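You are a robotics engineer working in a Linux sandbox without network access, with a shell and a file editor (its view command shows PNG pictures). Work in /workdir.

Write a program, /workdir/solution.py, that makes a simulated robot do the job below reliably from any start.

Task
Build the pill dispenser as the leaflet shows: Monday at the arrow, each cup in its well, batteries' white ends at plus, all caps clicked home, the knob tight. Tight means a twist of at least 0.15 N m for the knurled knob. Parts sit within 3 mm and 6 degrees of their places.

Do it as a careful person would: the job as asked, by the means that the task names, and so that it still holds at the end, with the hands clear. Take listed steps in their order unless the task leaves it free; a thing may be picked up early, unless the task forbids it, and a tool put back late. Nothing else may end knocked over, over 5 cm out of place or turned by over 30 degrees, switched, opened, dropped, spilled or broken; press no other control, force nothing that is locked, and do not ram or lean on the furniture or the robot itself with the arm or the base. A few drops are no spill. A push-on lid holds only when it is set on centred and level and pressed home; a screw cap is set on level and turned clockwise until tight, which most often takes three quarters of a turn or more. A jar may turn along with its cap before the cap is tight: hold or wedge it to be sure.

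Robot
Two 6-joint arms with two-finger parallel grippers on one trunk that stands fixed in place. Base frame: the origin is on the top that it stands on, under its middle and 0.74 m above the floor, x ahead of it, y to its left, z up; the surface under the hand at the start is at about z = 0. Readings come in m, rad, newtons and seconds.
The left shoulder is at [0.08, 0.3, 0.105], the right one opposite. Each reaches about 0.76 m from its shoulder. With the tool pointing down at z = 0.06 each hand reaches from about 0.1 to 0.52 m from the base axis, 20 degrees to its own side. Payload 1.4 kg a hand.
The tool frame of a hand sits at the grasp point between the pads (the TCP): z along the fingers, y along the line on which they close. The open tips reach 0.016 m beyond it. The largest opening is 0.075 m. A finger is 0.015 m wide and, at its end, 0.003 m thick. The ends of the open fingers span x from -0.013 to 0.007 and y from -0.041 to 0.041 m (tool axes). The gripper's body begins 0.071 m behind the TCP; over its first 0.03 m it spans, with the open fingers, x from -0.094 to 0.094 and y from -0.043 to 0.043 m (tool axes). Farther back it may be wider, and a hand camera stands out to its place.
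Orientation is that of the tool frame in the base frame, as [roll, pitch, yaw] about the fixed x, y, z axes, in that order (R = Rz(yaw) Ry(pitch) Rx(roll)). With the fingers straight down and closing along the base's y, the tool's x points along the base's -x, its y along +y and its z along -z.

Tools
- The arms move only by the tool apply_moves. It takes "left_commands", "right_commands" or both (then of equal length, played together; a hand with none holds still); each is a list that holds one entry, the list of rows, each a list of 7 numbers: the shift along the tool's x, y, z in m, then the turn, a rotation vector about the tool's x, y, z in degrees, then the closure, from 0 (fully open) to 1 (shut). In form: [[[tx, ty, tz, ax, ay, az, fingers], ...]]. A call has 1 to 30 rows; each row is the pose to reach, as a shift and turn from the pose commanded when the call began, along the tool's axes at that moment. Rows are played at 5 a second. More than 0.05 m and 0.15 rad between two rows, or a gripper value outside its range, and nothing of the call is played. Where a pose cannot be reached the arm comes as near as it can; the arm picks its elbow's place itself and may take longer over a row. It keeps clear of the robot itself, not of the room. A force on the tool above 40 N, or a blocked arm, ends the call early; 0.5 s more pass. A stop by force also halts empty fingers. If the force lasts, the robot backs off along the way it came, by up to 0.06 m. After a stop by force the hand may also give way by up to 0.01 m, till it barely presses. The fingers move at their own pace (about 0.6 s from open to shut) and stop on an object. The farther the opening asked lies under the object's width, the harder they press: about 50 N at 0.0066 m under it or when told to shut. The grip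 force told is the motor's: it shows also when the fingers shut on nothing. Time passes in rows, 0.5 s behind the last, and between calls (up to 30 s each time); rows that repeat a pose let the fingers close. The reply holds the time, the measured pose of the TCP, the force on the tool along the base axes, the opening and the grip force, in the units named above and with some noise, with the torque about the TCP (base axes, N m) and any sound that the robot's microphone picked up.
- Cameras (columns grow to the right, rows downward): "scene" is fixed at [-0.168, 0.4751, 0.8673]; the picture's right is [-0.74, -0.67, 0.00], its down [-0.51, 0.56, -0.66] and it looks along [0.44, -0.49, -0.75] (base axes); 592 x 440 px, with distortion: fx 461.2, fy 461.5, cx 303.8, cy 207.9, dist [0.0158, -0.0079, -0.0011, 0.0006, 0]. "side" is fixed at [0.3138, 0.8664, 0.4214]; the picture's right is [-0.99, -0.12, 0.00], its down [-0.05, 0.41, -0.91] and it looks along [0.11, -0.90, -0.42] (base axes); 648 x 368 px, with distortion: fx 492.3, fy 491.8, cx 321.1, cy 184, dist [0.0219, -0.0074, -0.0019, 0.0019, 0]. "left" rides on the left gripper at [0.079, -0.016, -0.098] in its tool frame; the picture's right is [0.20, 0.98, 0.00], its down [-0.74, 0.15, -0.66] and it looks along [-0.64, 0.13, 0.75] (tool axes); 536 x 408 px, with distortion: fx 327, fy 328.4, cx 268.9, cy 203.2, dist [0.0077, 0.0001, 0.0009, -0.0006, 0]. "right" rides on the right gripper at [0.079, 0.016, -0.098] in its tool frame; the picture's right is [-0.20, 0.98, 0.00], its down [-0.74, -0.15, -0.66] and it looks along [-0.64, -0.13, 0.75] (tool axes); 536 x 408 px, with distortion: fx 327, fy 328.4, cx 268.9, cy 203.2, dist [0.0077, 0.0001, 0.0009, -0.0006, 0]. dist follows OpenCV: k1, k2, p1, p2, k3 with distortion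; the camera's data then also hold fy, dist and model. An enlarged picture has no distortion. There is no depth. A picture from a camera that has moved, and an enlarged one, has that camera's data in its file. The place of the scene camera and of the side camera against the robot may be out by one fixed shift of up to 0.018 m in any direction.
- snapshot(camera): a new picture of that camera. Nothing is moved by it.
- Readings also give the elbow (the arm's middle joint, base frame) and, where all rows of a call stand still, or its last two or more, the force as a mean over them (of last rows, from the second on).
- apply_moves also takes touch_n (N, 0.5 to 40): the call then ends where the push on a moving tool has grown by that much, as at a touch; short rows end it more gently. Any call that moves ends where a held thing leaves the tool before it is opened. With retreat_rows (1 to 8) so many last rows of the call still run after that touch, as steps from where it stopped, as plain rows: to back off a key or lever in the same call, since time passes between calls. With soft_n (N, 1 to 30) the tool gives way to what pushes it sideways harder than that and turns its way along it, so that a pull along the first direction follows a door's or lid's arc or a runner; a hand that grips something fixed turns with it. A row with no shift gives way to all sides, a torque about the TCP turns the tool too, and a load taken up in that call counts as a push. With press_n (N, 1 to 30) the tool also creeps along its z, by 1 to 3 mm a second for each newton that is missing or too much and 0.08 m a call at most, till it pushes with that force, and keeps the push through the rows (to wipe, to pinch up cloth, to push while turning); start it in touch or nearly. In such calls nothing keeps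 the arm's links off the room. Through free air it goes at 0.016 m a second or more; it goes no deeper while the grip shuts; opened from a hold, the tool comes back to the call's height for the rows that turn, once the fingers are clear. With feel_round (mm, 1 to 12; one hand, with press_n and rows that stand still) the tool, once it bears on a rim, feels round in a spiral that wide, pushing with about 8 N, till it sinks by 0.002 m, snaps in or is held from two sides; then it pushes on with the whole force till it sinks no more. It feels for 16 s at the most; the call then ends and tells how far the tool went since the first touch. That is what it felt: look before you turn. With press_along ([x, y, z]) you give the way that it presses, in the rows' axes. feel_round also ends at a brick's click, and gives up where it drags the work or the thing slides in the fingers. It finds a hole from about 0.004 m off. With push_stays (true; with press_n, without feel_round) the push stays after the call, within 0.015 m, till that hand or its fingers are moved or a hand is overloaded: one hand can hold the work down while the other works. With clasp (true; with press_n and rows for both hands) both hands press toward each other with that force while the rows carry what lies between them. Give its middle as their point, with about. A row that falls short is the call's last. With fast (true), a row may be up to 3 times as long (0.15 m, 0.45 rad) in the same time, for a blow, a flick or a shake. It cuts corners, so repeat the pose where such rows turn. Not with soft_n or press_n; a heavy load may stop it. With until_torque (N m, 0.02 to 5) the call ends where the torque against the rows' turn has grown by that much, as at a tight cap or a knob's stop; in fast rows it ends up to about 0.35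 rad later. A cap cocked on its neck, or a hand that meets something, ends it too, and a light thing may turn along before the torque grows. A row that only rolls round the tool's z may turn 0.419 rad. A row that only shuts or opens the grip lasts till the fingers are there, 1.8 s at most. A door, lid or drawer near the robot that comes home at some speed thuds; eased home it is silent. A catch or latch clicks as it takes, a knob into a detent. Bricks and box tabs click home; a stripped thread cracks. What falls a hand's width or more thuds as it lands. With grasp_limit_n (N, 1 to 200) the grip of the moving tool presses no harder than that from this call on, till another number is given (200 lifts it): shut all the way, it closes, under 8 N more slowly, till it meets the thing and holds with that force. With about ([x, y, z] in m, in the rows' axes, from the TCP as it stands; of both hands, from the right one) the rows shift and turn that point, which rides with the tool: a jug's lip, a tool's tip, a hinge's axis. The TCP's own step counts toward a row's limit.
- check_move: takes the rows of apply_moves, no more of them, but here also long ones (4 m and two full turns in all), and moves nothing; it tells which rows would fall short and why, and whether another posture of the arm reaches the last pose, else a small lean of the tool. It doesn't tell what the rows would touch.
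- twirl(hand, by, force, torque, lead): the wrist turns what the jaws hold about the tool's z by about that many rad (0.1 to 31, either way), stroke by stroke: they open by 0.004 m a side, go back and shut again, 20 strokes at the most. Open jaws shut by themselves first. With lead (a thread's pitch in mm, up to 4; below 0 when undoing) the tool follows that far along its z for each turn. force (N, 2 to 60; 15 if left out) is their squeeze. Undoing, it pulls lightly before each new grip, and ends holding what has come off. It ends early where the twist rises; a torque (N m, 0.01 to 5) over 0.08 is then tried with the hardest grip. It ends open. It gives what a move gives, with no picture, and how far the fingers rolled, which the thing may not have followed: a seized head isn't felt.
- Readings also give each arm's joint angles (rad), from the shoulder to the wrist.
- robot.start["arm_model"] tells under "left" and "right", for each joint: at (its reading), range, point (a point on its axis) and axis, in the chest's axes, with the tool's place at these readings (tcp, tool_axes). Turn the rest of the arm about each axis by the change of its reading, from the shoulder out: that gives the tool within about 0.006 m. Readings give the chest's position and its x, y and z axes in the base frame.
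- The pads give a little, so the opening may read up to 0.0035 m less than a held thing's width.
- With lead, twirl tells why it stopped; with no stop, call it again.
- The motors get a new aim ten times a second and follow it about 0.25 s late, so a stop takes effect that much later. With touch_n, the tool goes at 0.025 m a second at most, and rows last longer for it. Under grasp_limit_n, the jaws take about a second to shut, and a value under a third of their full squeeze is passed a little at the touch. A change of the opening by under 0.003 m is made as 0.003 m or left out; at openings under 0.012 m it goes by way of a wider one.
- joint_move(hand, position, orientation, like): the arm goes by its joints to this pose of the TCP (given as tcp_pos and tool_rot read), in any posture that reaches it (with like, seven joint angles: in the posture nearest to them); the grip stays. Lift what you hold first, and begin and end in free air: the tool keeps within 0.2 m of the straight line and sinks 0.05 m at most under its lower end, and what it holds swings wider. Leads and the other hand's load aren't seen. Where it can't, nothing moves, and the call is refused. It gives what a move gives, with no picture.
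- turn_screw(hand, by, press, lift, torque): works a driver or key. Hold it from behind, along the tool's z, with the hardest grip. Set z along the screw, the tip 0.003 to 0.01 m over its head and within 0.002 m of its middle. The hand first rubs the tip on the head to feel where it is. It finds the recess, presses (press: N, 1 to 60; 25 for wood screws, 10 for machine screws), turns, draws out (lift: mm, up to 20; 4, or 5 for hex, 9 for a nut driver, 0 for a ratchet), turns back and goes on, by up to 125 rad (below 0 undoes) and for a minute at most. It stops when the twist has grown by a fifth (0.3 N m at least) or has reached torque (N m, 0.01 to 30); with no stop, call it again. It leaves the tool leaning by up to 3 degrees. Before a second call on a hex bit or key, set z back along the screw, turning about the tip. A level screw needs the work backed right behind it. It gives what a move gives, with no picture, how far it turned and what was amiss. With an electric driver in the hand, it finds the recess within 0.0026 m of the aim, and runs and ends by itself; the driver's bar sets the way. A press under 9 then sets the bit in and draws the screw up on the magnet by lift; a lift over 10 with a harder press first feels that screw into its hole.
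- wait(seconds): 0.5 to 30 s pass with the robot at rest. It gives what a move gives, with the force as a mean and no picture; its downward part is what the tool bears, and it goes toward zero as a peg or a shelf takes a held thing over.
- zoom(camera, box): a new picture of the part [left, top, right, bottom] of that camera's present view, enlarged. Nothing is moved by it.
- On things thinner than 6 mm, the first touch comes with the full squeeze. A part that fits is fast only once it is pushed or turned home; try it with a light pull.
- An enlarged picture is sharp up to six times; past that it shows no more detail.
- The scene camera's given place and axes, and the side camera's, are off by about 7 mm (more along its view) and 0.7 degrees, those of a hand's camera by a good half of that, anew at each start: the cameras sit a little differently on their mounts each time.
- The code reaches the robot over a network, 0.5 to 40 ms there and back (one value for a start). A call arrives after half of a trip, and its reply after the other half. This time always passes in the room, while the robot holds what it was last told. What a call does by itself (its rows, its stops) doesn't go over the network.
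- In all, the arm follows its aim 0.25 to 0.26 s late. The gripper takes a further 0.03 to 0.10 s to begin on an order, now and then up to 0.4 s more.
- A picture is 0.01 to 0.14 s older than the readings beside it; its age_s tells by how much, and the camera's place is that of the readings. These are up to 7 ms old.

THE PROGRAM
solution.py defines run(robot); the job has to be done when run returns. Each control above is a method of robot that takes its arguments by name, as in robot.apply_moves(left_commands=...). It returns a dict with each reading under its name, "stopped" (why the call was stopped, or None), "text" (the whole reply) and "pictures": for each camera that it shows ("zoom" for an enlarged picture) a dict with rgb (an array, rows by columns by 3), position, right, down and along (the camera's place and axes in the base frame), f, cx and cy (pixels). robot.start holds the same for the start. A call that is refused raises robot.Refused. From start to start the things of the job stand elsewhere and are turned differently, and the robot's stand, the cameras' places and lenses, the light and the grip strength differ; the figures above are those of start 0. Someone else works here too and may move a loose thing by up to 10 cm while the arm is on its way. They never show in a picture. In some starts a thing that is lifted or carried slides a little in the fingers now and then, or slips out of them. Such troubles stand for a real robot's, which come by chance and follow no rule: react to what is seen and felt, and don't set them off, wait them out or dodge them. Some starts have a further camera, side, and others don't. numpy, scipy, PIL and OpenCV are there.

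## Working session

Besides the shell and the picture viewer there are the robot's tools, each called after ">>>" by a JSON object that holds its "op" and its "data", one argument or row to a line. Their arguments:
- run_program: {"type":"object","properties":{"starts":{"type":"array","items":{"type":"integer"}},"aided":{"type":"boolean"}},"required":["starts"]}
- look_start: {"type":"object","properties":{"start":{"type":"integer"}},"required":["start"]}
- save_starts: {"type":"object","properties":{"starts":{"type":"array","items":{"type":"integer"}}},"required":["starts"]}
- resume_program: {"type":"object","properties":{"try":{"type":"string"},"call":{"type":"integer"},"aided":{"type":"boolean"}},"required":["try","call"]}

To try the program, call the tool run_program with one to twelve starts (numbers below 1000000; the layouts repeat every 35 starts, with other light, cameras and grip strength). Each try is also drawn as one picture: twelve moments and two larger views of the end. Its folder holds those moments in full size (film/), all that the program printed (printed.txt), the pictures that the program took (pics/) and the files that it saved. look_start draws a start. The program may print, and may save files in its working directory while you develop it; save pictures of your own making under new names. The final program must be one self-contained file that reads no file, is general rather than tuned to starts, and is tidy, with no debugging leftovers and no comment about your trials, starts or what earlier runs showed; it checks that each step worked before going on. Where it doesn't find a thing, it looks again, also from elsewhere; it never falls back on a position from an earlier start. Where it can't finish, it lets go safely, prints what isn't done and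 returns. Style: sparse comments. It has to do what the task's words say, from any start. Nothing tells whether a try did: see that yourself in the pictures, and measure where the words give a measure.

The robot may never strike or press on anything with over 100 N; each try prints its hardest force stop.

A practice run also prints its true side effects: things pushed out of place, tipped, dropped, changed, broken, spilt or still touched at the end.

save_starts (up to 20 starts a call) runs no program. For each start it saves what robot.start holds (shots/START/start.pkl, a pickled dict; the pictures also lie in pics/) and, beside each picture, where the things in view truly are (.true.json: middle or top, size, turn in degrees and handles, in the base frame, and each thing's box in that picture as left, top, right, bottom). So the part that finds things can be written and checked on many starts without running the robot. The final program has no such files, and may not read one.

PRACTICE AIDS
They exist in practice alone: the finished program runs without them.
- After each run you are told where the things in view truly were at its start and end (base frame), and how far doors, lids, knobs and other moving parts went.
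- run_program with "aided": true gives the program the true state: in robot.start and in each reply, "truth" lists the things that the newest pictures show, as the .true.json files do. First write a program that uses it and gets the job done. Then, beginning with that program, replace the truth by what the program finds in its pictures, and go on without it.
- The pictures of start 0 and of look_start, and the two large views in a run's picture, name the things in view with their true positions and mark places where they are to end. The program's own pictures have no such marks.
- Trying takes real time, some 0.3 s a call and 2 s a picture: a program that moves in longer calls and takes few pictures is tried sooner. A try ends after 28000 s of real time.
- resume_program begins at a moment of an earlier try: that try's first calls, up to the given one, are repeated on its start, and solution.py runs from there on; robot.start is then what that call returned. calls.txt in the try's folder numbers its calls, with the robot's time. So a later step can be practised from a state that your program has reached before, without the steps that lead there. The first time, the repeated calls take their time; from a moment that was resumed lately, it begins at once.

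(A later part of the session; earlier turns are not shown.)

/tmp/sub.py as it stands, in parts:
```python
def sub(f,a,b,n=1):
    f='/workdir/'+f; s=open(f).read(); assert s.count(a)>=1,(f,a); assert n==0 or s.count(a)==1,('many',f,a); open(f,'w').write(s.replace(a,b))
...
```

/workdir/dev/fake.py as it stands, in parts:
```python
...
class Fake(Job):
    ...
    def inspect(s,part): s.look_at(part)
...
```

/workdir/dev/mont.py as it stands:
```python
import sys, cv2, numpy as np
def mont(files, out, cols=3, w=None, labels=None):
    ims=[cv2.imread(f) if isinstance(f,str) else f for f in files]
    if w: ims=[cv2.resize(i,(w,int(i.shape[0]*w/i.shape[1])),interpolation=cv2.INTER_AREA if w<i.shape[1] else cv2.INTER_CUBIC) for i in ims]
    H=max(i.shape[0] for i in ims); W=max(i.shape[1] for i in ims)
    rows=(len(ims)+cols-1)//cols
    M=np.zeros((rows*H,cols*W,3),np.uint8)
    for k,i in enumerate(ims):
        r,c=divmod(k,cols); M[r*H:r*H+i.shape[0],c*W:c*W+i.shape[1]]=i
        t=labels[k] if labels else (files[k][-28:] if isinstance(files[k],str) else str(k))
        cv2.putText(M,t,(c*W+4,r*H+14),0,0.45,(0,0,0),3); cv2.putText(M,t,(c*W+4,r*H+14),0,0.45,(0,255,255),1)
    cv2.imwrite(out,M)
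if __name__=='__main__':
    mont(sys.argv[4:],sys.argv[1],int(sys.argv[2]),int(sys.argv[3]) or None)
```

```bash
cd /workdir; for s in 39 42; do echo "=== $s"; grep -B12 "^!! \(Lost('the battery\|Trouble('missed\|Trouble(\"the hand\)" runs/031_start$s/log.txt | cut -c1-200; done
```

```text
=== 39
   cover [  7.3   2.6   0.0 |  0.0  0.0  -0.2]
   washer [  6.7   2.7   0.0 |  0.0  0.0   2.8]
   knob [ -8.0  11.0   0.0 | -0.0 -0.0 -176.0]
   window lid [ -4.6  -4.5   0.0 |  0.0  0.0 176.6]
== state survey call 127 t 198
   [131 check_move] right hand would fall short: row 24 (row 24: the arm would meet the robot's body; short by 0.011 m and 0.035 rad; no clear posture reaches the last pose from here; it does with the
   [132 check_move] right hand would fall short: row 24 (row 24: the arm would meet the robot's body; short by 0.007 m and 0.017 rad; no clear posture reaches the last pose from here; it does with the
   [133 check_move] right hand would fall short: row 24 (row 24: the arm would meet the robot's body; short by 0.023 m and 0.07 rad; no clear posture reaches the last pose from here; it does with the 
   [134 check_move] right hand would fall short: row 24 (row 24: the arm would meet the robot's body; short by 0.025 m and 0.07 rad; no clear posture reaches the last pose from here; it does with the 
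   [135 check_move] right hand would fall short: row 20, 21, 22, 23, 24 (row 20: the arm would meet the other arm; short by 0.014 m and 0.017 rad; no clear posture reaches the last pose from here; it 
## makeshift battery right [  4.2  21.5  17.7 | -27.6 23.1  -0.0] yaw -130 (np.float64(0.03934489762477926), 0.014) shunned 5 call 136
  140 refit battery 0.00 n 0 [  0.0   0.0   0.0 |  0.0  0.0   0.0]
!! Lost('the battery is not where it was') persist>fit_in>fetch>take_anyhow>grasp>sight_part call 140
--
  1184 refit cup wheel 0.49 n 774 [ -0.3  -1.5   0.1 |  0.3  0.9   0.7]
    seen rel [  0.2   0.6  -0.2 | -0.8 -0.3  -0.8] TRUE [ -0.7   1.1   1.8 |  0.0  0.0  50.0]
  1190 refit Thursday cup 0.71 n 122 [ -1.1   0.5   0.3 |  0.0 -0.0  -0.0]
  stays True
  done TRUE [  0.3   1.1  -0.2 |  0.0  0.0  50.0]
== state 11 call 1190 t 737
  1197 refit cover 0.62 n 554 [  0.0  -0.0  -0.0 | -0.0 -0.0  -0.0]
## cover right tilt 20 shunned 0 final False call 1199 t 744 real 1811 cpu 120
  1203 refit cover 0.56 n 512 [ -1.8   2.1  -6.5 | -0.4  0.4   0.3]
  1211 lower True to 15.5 [ -0.7   0.2  16.2 |  0.0 -0.0   0.1] [6.8 1.2 1.8]
  1212 refit cover 0.50 n 548 [  0.8   0.4   0.4 | -0.4  0.4   0.1]
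  1218 lower True to 1.5 [  0.6   0.2   2.5 | -0.1 -0.1  -0.1] [4.1 0.4 2.4]
!! Trouble("the hand doesn't get to its place") persist>fit_in>fetch>grasp>centre call 1224
=== 42
   [371 check_move] right hand would fall short: row 13, 14, 15, 16, 17, 18, 19, 20, 21, 22, 23, 24 (row 13: the arm would meet the robot's body; short by 0.005 m and 0.052 rad; no clear posture reach
   [372 check_move] right hand would fall short: row 14, 15, 16, 17, 18, 19, 20, 21, 22, 23, 24 (row 14: the arm would meet the robot's body; short by 0.004 m and 0.052 rad; no clear posture reaches t
   [373 check_move] right hand would fall short: row 12, 13, 14, 15, 16, 17, 18, 19, 20, 21, 22, 23, 24 (row 12: the arm would meet the robot's body; short by 0.006 m and 0.052 rad; no clear posture r
   [374 check_move] right hand would fall short: row 12, 13, 14, 15, 16, 17, 18, 19, 20, 21, 22, 23, 24 (row 12: the arm would meet the robot's body; short by 0.003 m and 0.035 rad; no clear posture r
   [375 check_move] right hand would fall short: row 18, 19, 20, 21, 22, 23, 24 (row 18: the arm would meet the robot's body; short by 0.005 m and 0.122 rad; another posture of the arm reaches the las
   [376 check_move] right hand would fall short: row 15, 16, 17, 18, 19, 20, 21, 22, 23, 24 (row 15: the arm would meet the robot's body; short by 0.004 m and 0.052 rad; no clear posture reaches the l
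   [377 check_move] right hand would fall short: row 13, 14, 15, 16, 17, 18, 19, 20, 21, 22, 23, 24 (row 13: the arm would meet the robot's body; short by 0.004 m and 0.035 rad; no clear posture reach
## makeshift battery right [  0.4 -20.9  21.3 | 23.6  2.4  -0.0] yaw -52 (np.float64(0.03934489762477926), 0.014) shunned 183 call 378
  382 refit battery 0.75 n 115 [  1.9  -0.5   3.1 | -0.0 -0.0  -0.6]
  392 lower True to 16.0 [ -0.9  -1.0  14.0 | -0.4 -0.0  -0.0] [-1.6 -3.8  0.7]
  393 refit battery 0.70 n 149 [ -1.6   0.2  -0.5 | -0.0  0.0   0.1]
  399 lower True to 1.5 [  0.5   0.1   2.1 | -0.0 -0.1  -0.1] [-0.2 -0.4  1.8]
!! Trouble('missed the battery') persist>fit_in>fetch>take_anyhow>grasp>shut call 404
   [412 check_move] left hand would fall short: row 21, 22, 23, 24 (row 21: the arm would meet the robot's body; short by 0.004 m and 0.0 rad; another posture of the arm reaches the last pose)
   [413 check_move] left hand would fall short: row 20, 21, 22, 23, 24 (row 20: the arm would meet the robot's body; short by 0.003 m and 0.017 rad; no clear posture reaches the last pose from here; i
## makeshift battery left [  1.9  -0.3  18.4 |  1.7  9.8  -0.0] yaw -10 (np.float64(0.06287182775090308), 0.049) shunned 2 call 414
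  418 refit battery 0.00 n 149 [ -0.0  -0.1  -0.0 | -0.0  0.0  -0.0]
!! Lost('the battery is not where it was') persist>fit_in>fetch>take_anyhow>grasp>sight_part call 418
```

```bash
cd /workdir; grep -A45 "^## cover right tilt 20" runs/031_start39/log.txt | head -70 | cut -c1-220; sed -n 1218,1226p runs/031_start39/calls.txt | cut -c1-400
```

```text
## cover right tilt 20 shunned 0 final False call 1199 t 744 real 1811 cpu 120
  1203 refit cover 0.56 n 512 [ -1.8   2.1  -6.5 | -0.4  0.4   0.3]
  1211 lower True to 15.5 [ -0.7   0.2  16.2 |  0.0 -0.0   0.1] [6.8 1.2 1.8]
  1212 refit cover 0.50 n 548 [  0.8   0.4   0.4 | -0.4  0.4   0.1]
  1218 lower True to 1.5 [  0.6   0.2   2.5 | -0.1 -0.1  -0.1] [4.1 0.4 2.4]
!! Trouble("the hand doesn't get to its place") persist>fit_in>fetch>grasp>centre call 1224
  1232 refit cover 0.60 n 462 [  0.0   0.0  -0.0 | -0.0 -0.0  -0.0]
## cover right tilt 20 shunned 1 final False call 1234 t 762 real 1840 cpu 122
  1238 refit cover 0.58 n 487 [ -0.0  -2.5  -6.3 | -0.2  0.3  -0.1]
  1246 lower True to 15.5 [  1.2  -0.5  15.9 | -0.1 -0.2  -0.1] [-5.6  0.1 -0.5]
  1247 refit cover 0.50 n 536 [  0.2   0.8  -0.5 | -0.3  0.3   0.1]
  1255 lower True to 1.5 [  1.1  -0.0   0.8 |  0.0 -0.3  -0.1] [2.6 0.5 1.5]
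  1261 refit cover 0.52 n 514 [  0.4   0.5   0.5 | -0.3  0.3   0.1]
  took: gap 28.3 grip vs plan [  0.1   0.3   1.2 |  0.1  0.5  -0.2]
  1267 grip 0.56 n 445 [ -0.1  -0.0  -0.1 |  0.0  0.3  -0.0] gap 28.3
  1267 grip loose 0.56 n 447 [ -0.1  -0.0  -0.1 |  0.0  0.3  -0.1] gap 28.3
  1277 lower True to 10.0 [  0.8  -0.2   9.0 | -0.2  0.0  -0.0] [-2.1 -1.8 -0.2]
  1291 lower False to -12.5 [  0.4  -0.0  -3.3 |  0.1 -0.2  -0.1] [ 0.5 -0.6  4.4]
  put down at [ 0.29 -0.07] call 1296
  1300 refit cover 0.57 n 575 [ -0.0  -0.0  -0.0 |  0.0 -0.0  -0.0]
## cover left tilt 20 shunned 0 final True call 1305 t 803 real 1901 cpu 124
  1309 refit cover 0.60 n 511 [  3.6  -0.5   1.9 | -0.1  0.1   0.1]
  1317 lower True to 15.5 [ -0.6   0.5  15.4 | -0.1  0.1  -0.0] [ 0.8 -2.  -0.2]
  1318 refit cover 0.58 n 565 [  1.6   1.3   0.1 | -0.2  0.2   0.4]
  1324 lower True to 1.5 [ -0.6   1.1   0.4 |  0.2  0.2   0.1] [-0.2  0.1  1.9]
  1330 refit cover 0.59 n 561 [  0.0  -0.5  -0.3 | -0.2  0.2  -0.1]
  took: gap 28.0 grip vs plan [ -0.5  -0.1   0.9 |  0.3 -0.4  -0.0]
  1336 grip 0.48 n 385 [  0.1  -0.0   0.1 |  0.0  0.1  -0.1] gap 28.0
  1336 grip loose 0.48 n 385 [  0.1  -0.0   0.1 |  0.0  0.2  -0.1] gap 28.0
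  1336 refit base 0.48 n 328 [  0.9   0.9  -0.8 |  0.1  0.0   0.5]
    seen rel [ -2.1  -5.1  81.5 |  0.0  1.0  -1.1] TRUE [ -0.4  -5.4  80.0 |  0.0  0.0   0.0]
  1346 lower True to 33.5 [  0.3   0.6  33.6 | -0.0  0.0  -0.1] [ 2.  -2.  -0.6]
  1347 grip 0.48 n 414 [ -0.0  -0.0  -0.0 |  0.0  0.0  -0.0] gap 28.0
  1347 grip loose 0.48 n 414 [ -0.0  -0.0  -0.0 |  0.0  0.0  -0.0] gap 28.0
  1347 refit base 0.39 n 378 [  0.4   0.0  -0.1 |  0.1  0.0   0.1]
    seen rel [  0.1   0.7  33.8 | -0.1  0.0  -0.2] TRUE [  1.5   0.7  32.0 |  0.0  0.0   1.0]
  1379 lower False to -6.5 [ -1.7  -0.2   2.3 |  0.0  0.3  -0.3] [-1.   0.6  3.6]
  1386 grip 0.51 n 274 [  0.8   0.1  -0.6 | -0.4  0.3  -0.9] gap 28.0
  1386 grip loose 0.51 n 277 [  0.9   0.1  -0.6 | -0.4  0.3  -0.9] gap 28.0
  1386 refit base 0.34 n 535 [ -0.7  -0.8  -0.4 |  0.3  0.1  -0.0]
    seen rel [ -1.6  -0.2   0.6 | -0.0  0.4  -1.0] TRUE [  0.5  -0.4   0.0 |  0.0  0.0   0.0]
  1392 refit cover 0.54 n 282 [ -1.7  -0.6   1.4 | -0.1  0.1  -0.7]
  stays True
  done TRUE [  0.5  -0.4   0.0 |  0.0  0.0   0.0]
== state 12 call 1392 t 850
## washer left tilt 28 shunned 0 final True call 1394 t 850 real 2000 cpu 127
  1398 refit washer stand 0.68 n 210 [  2.1  -3.6  -3.4 |  0.2  0.1  -2.3]
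  1408 lower True to 9.0 [  0.9   0.4  11.0 | -0.2 -0.1  -0.1] [-0.2  0.7  1. ]
  1409 refit washer stand 0.61 n 292 [  0.1   1.2   2.0 |  0.4  0.1   0.3]
  1413 lower True to 1.5 [  0.3   1.7  -0.4 |  0.0  0.2   0.1] [ 4.8 -3.   1.2]
  1419 refit washer 0.48 n 109 [  0.4  -0.2   0.6 |  0.1  0.0   0.0]
  took: gap 25.2 grip vs plan [  2.1   0.1   2.8 | -0.1  0.2  -0.1]
  1426 grip 0.40 n 94 [ -0.1   0.0  -0.1 | -0.0 -0.1   0.0] gap 25.2
1218 754.2 s apply_moves
1219 754.2 s check_move
1220 755.0 s apply_moves
1221 755.0 s check_move
1222 755.7 s apply_moves
1223 755.7 s check_move
1224 756.4 s apply_moves
1225 756.5 s check_move
1226 757.2 s apply_moves
```

```bash
cd /workdir; for d in runs/031_start*; do echo "$d $(awk '/^## cover/{p=1; t=$5} /^== state 12/{p=0} p&&/seen rel/{print "t" t, $0; exit}' $d/log.txt | cut -c1-150)"; done; grep -n "cover \[" runs/031_start44/log.txt; ls runs/031_start44 | grep -i "fit_13[2-9][0-9]" | tr '\n' ' '; grep -A60 "1451 refit base" runs/031_start44/log.txt | cut -c1-150
```

```text
runs/031_start35 t20     seen rel [ -3.1   0.2  77.5 | -0.6  1.6   0.8] TRUE [ -2.5   0.1  74.0 |  0.0  0.0   1.0]
runs/031_start36 t36     seen rel [ -7.5  -4.1  76.3 | -2.0  1.7   0.6] TRUE [ -4.6  -2.2  66.0 |  0.0  0.0  -2.0]
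runs/031_start39 t20     seen rel [ -2.1  -5.1  81.5 |  0.0  1.0  -1.1] TRUE [ -0.4  -5.4  80.0 |  0.0  0.0   0.0]
runs/031_start40 t-20     seen rel [  0.4  -4.8  81.4 | -1.1  0.9  -0.3] TRUE [  1.2  -4.7  79.0 |  0.0  0.0   0.0]
runs/031_start41 t28     seen rel [ -0.1  -0.4  77.3 | -1.4  1.0  -1.2] TRUE [  0.5   0.1  74.0 |  0.0  0.0  -1.0]
runs/031_start42 t36     seen rel [ -6.5  -5.5  82.4 | -1.0  1.1   0.7] TRUE [ -5.6  -4.4  79.0 |  0.0  0.0   1.0]
runs/031_start44 t-20     seen rel [ -2.8  -0.2  83.5 |  0.5  0.7  -0.8] TRUE [ -2.5   0.2  81.0 |  0.0  0.0  -7.0]
runs/031_start46 
runs/031_start48 t20     seen rel [ -2.6  -3.6  86.0 | -0.6  0.6  -0.9] TRUE [ -2.5  -2.2  84.0 |  0.0  0.0  -2.0]
runs/031_start50 t12     seen rel [ -2.9   0.9  84.9 |  0.3  0.6   0.8] TRUE [ -2.5   1.3  83.0 |  0.0  0.0   2.0]
runs/031_start52 t28     seen rel [ -2.0  -1.7  80.6 | -0.2  1.5   0.0] TRUE [ -0.5  -2.0  78.0 |  0.0  0.0   0.0]
runs/031_start53 t20     seen rel [  2.2  -1.0  81.9 | -0.8  0.9   0.2] TRUE [  2.5   0.0  79.0 |  0.0  0.0   0.0]
16:   cover [ -2.7  -2.6   0.0 |  0.0  0.0   0.3]
449:  found cover [ 0.49 -0.39] call 1360
fit_1321a_Thursdaycup.jpg fit_1325a_cover.jpg fit_1331a_cover.jpg fit_1340a_cover.jpg fit_1354a_cover.jpg fit_1364a_cover.jpg fit_1370a_cover.jpg fit_1379a_cover.jpg fit_1391a_cover.jpg fit_1399a_base.jpg fit_1399a_held.jpg fit_1399a_heldloose.jpg   1451 refit base 0.46 n 531 [ -0.2   0.7  -0.3 | -0.1  0.3   0.1]
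    seen rel [ -1.3   3.2  33.2 |  1.1  1.0  -0.1] TRUE [ -0.5   3.3  26.0 |  0.0  0.0  -6.0]
  1473 lower False to -6.5 [ -0.4   0.7  18.3 |  0.1 -0.0  -0.1] [1.8 3.3 0.2]
  1477 lower True to 33.5 [  1.2   1.4  33.9 |  0.2  0.0   0.1] [ 2.5  3.1 -0.1]
  1478 grip 0.37 n 399 [ -0.6   0.1  -0.3 |  0.1 -0.4   0.0] gap 26.6
  1478 grip loose 0.38 n 395 [ -0.6   0.1  -0.3 | -0.1 -2.1  -0.0] gap 26.6
  1478 refit base 0.47 n 520 [  0.2  -0.9   0.7 | -0.1  0.2  -0.1]
    seen rel [ -0.3   2.1  33.2 |  0.5  0.4   0.2] TRUE [  0.5   2.3  29.0 |  0.0  0.0  -6.0]
  1504 lower False to -6.5 [ -2.1   1.2   4.9 | -0.2  0.2   0.3] [0.8 1.6 4.2]
  1516 lower True to 33.5 [  0.5   0.9  33.5 |  0.2 -0.0  -0.2] [-2.6 -2.5 -0.6]
  1517 grip 0.37 n 400 [ -1.3   0.1  -0.5 |  0.0 -0.9  -0.0] gap 26.6
  1517 grip loose 0.39 n 403 [ -1.3   0.1  -0.5 | -0.1 -3.3  -0.1] gap 26.6
  1517 refit base 0.46 n 516 [ -1.0   0.8  -0.8 | -0.1  0.2   0.1]
    seen rel [ -0.6   0.4  33.8 |  0.5  0.8  -0.2] TRUE [  0.5   0.2  28.0 |  0.0  0.0  -7.0]
  1543 lower False to -6.5 [  0.5  -0.0   5.5 | -0.3  0.1   0.0] [1.8 1.5 3. ]
  1555 lower True to 33.5 [ -0.7   0.5  33.6 | -0.3  0.3   0.1] [-0.7 -1.2 -0.2]
  1556 grip 0.37 n 409 [ -0.9   0.1  -0.4 |  0.1 -0.7   0.1] gap 26.6
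  1556 grip loose 0.40 n 409 [ -0.9  -0.0  -0.4 | -0.1 -3.5  -0.0] gap 26.6
  1556 refit base 0.45 n 515 [  0.6  -0.7   0.3 | -0.1  0.3  -0.2]
    seen rel [ -3.3   1.1  33.3 |  0.2  0.8   0.2] TRUE [ -1.5   1.3  27.0 |  0.0  0.0  -6.0]
  1568 lower False to -6.5 [ -0.4   0.5  30.5 |  0.1  0.1   0.2] [0.4 4.6 3.9]
  1574 lower True to 33.5 [ -0.4  -0.3  29.4 | -0.1  0.2   0.3] [-1.2 -2.4 -1.7]
  1575 grip 0.38 n 405 [ -0.1   0.0  -0.1 |  0.1 -0.1   0.0] gap 26.6
  1575 grip loose 0.39 n 402 [ -0.0  -0.0   0.0 |  0.0 -2.3  -0.1] gap 26.6
  1575 refit base 0.46 n 505 [ -0.5   0.2   0.3 | -0.1  0.2   0.0]
    seen rel [ -1.1  -1.0  29.1 |  0.0  0.3   0.2] TRUE [  0.5  -0.7  24.0 |  0.0  0.0  -6.0]
  1593 lower False to -6.5 [  0.4   0.3  19.9 |  0.2 -0.4  -0.2] [ 0.3 -0.6  0.9]
!! Trouble("the cover doesn't go in") persist>fit_in>insert call 1595
## cover right tilt -20 shunned 1 final True call 1600 t 924 real 2126 cpu 124
  1604 grip 0.36 n 413 [ -0.0   0.0  -0.1 |  0.0 -0.1   0.0] gap 26.6
  1604 grip loose 0.39 n 411 [  0.1  -0.0   0.1 | -0.1 -2.3  -0.1] gap 26.6
  1604 refit base 0.45 n 467 [  1.3  -1.7   0.5 | -0.1  0.1  -0.2]
    seen rel [ -5.5   1.8  85.3 |  0.3  0.7   0.1] TRUE [ -3.5   2.3  80.0 |  0.0  0.0  -6.0]
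  1614 lower True to 33.5 [ -0.3   0.6  33.8 |  0.3 -0.1  -0.3] [-1.6 -0.5 -0.5]
  1615 grip 0.38 n 406 [  0.0  -0.0   0.1 |  0.1  0.0   0.1] gap 26.6
  1615 grip loose 0.38 n 407 [  0.1  -0.0   0.2 | -0.0 -2.2  -0.0] gap 26.6
  1615 refit base 0.47 n 504 [ -0.6   0.8  -0.4 | -0.1  0.2   0.1]
    seen rel [ -0.4  -0.3  33.7 |  0.3 -0.2  -0.3] TRUE [  1.5   0.2  29.0 |  0.0  0.0  -7.0]
  1643 lower False to -6.5 [ -1.3   0.0   4.8 | -0.0  0.3   0.1] [0.2 1.9 4.7]
  1655 lower True to 33.5 [  0.1  -0.7  33.3 | -0.1  0.2  -0.1] [0.2 1.9 0.7]
  1656 grip 0.38 n 404 [ -0.5   0.0  -0.2 |  0.1 -0.3   0.0] gap 26.6
  1656 grip loose 0.38 n 406 [ -0.3  -0.0  -0.1 |  0.0 -2.1   0.0] gap 26.6
  1656 refit base 0.45 n 506 [  0.1  -0.7  -0.2 | -0.1  0.2  -0.1]
    seen rel [ -1.7  -0.2  33.2 |  0.2  0.5   0.1] TRUE [  0.5   0.2  28.0 |  0.0  0.0  -7.0]
  1688 lower False to -6.5 [ -1.7   0.6   4.9 |  0.2  0.2  -0.0] [-0.7  1.2  2.7]
  1700 lower True to 33.5 [ -0.2   1.3  34.0 |  0.3  0.1   0.1] [-1.1  0.   0.7]
  1701 grip 0.38 n 404 [ -0.1  -0.0  -0.1 |  0.1 -0.1   0.0] gap 26.6
  1701 grip loose 0.39 n 405 [  0.0  -0.1   0.1 |  0.1 -2.1  -0.0] gap 26.6
  1701 refit base 0.46 n 504 [ -0.0   0.4  -0.0 | -0.1  0.2   0.1]
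    seen rel [ -0.5   0.9  33.5 |  0.4  0.1   0.1] TRUE [  1.5   1.2  28.0 |  0.0  0.0  -7.0]
  1711 lower False to -6.5 [ -0.5   0.7  30.5 | -0.0 -0.1  -0.1] [-0.2  1.2  2. ]
  1715 lower True to 33.5 [ -0.1  -1.0  32.1 | -0.1  0.1   0.1] [ 2.9  3.6 -0.2]
  1716 grip 0.40 n 404 [ -0.0   0.0   0.0 |  0.2 -0.1  -0.1] gap 26.3
  1716 grip loose 0.40 n 405 [  0.1  -0.0   0.1 |  0.1 -0.8   0.0] gap 26.3
  1716 refit base 0.47 n 494 [ -1.3   1.3   0.7 | -0.1  0.2   0.2]
    seen rel [ -0.1  -2.9  31.1 | -0.1  0.2   0.1] TRUE [  1.5  -2.8  27.0 |  0.0  0.0  -7.0]
  1748 lower False to -6.5 [ -0.8   0.2   4.3 | -0.2  0.2   0.0] [0.2 0.1 1.9]
  1760 lower True to 33.5 [ -1.2   1.8  35.1 |  0.1 -0.0   0.2] [-1.1 -1.8 -0.5]
  1761 grip 0.39 n 408 [ -0.3   0.0  -0.1 |  0.0 -0.2   0.1] gap 26.3
  1761 grip loose 0.39 n 414 [ -0.2  -0.0  -0.1 |  0.1 -1.1   0.0] gap 26.3
  1761 refit base 0.46 n 521 [ -0.1  -0.4  -0.9 | -0.1  0.2   0.0]
```

```bash
cd /workdir; R=runs/031_start44; python dev/mont.py v/a.jpg 3 536 $R/fit_1325a_cover.jpg $R/fit_1364a_cover.jpg $R/fit_1370a_cover.jpg $R/fit_1391a_cover.jpg $R/fit_1399a_held.jpg $R/fit_1451a_held.jpg
```

```text
(no output)
```

View /workdir/v/a.jpg

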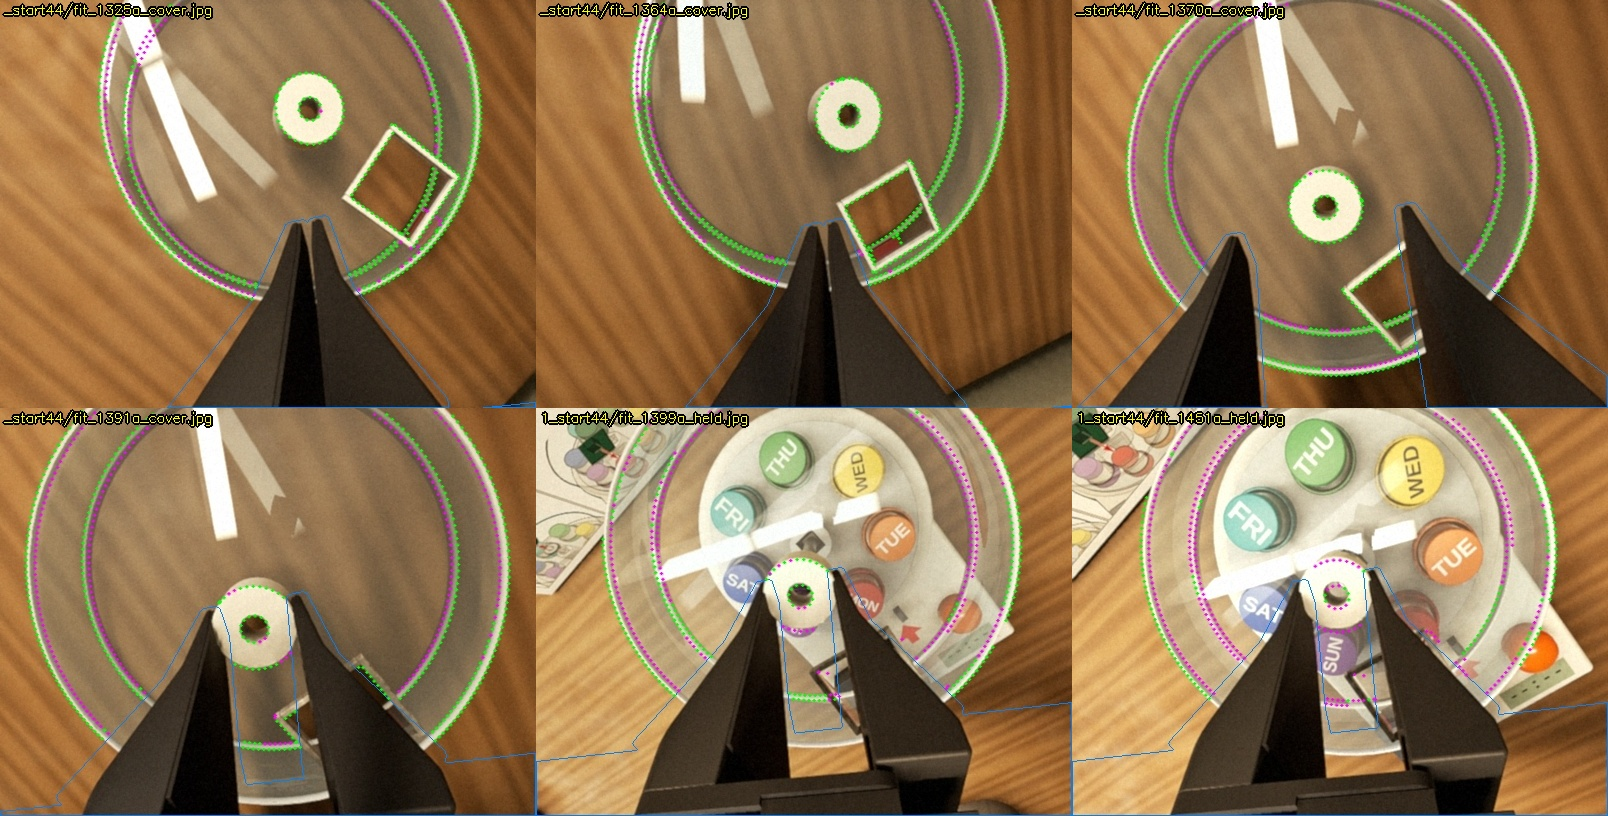

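```bash
cd /workdir; cp -r src /tmp/src_031; cat > /tmp/ed.py <<'E'
exec(open('/workdir/dev/sub.py').read())
import inspect; print(inspect.signature(sub), inspect.signature(span))
E
python /tmp/ed.py; cat dev/sub.py; cat dev/x9.py dev/trace.py | head -5; cat dev/names.py
```

```text
(f, a, b, n=1) (f, a, b, new)
def sub(f,a,b,n=1):
    f='/workdir/'+f; s=open(f).read(); assert s.count(a)>=1,(f,a); assert n==0 or s.count(a)==1,('many',f,a); open(f,'w').write(s.replace(a,b))
def span(f,a,b,new):
    f='/workdir/'+f; s=open(f).read(); i=s.index(a); j=s.index(b,i) if b else len(s); open(f,'w').write(s[:i]+new+s[j:])

def note_trouble(self, e, **k): log('!!', repr(e), '>'.join(x.name for x in traceback.extract_tb(e.__traceback__) if x.name != 'g'), 'call', self.robot.n)
wrap_method(Job, 'recover', before=note_trouble)
_follow = Arm.follow
def follow(arm, poses, **k):
import symtable, builtins, sys
src=open('/workdir/solution.py').read(); top=symtable.symtable(src,'s','exec')
known={s.get_name() for s in top.get_symbols() if s.is_assigned() or s.is_imported() or s.is_namespace()}|set(dir(builtins))|{'truth_pose','truth_parts','set_truth'}
def walk(t):
    for s in t.get_symbols():
        if s.is_global() and s.is_referenced() and s.get_name() not in known: print('UNDEFINED',s.get_name(),'in',t.get_name())
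    for c in t.get_children(): walk(c)
walk(top)
```

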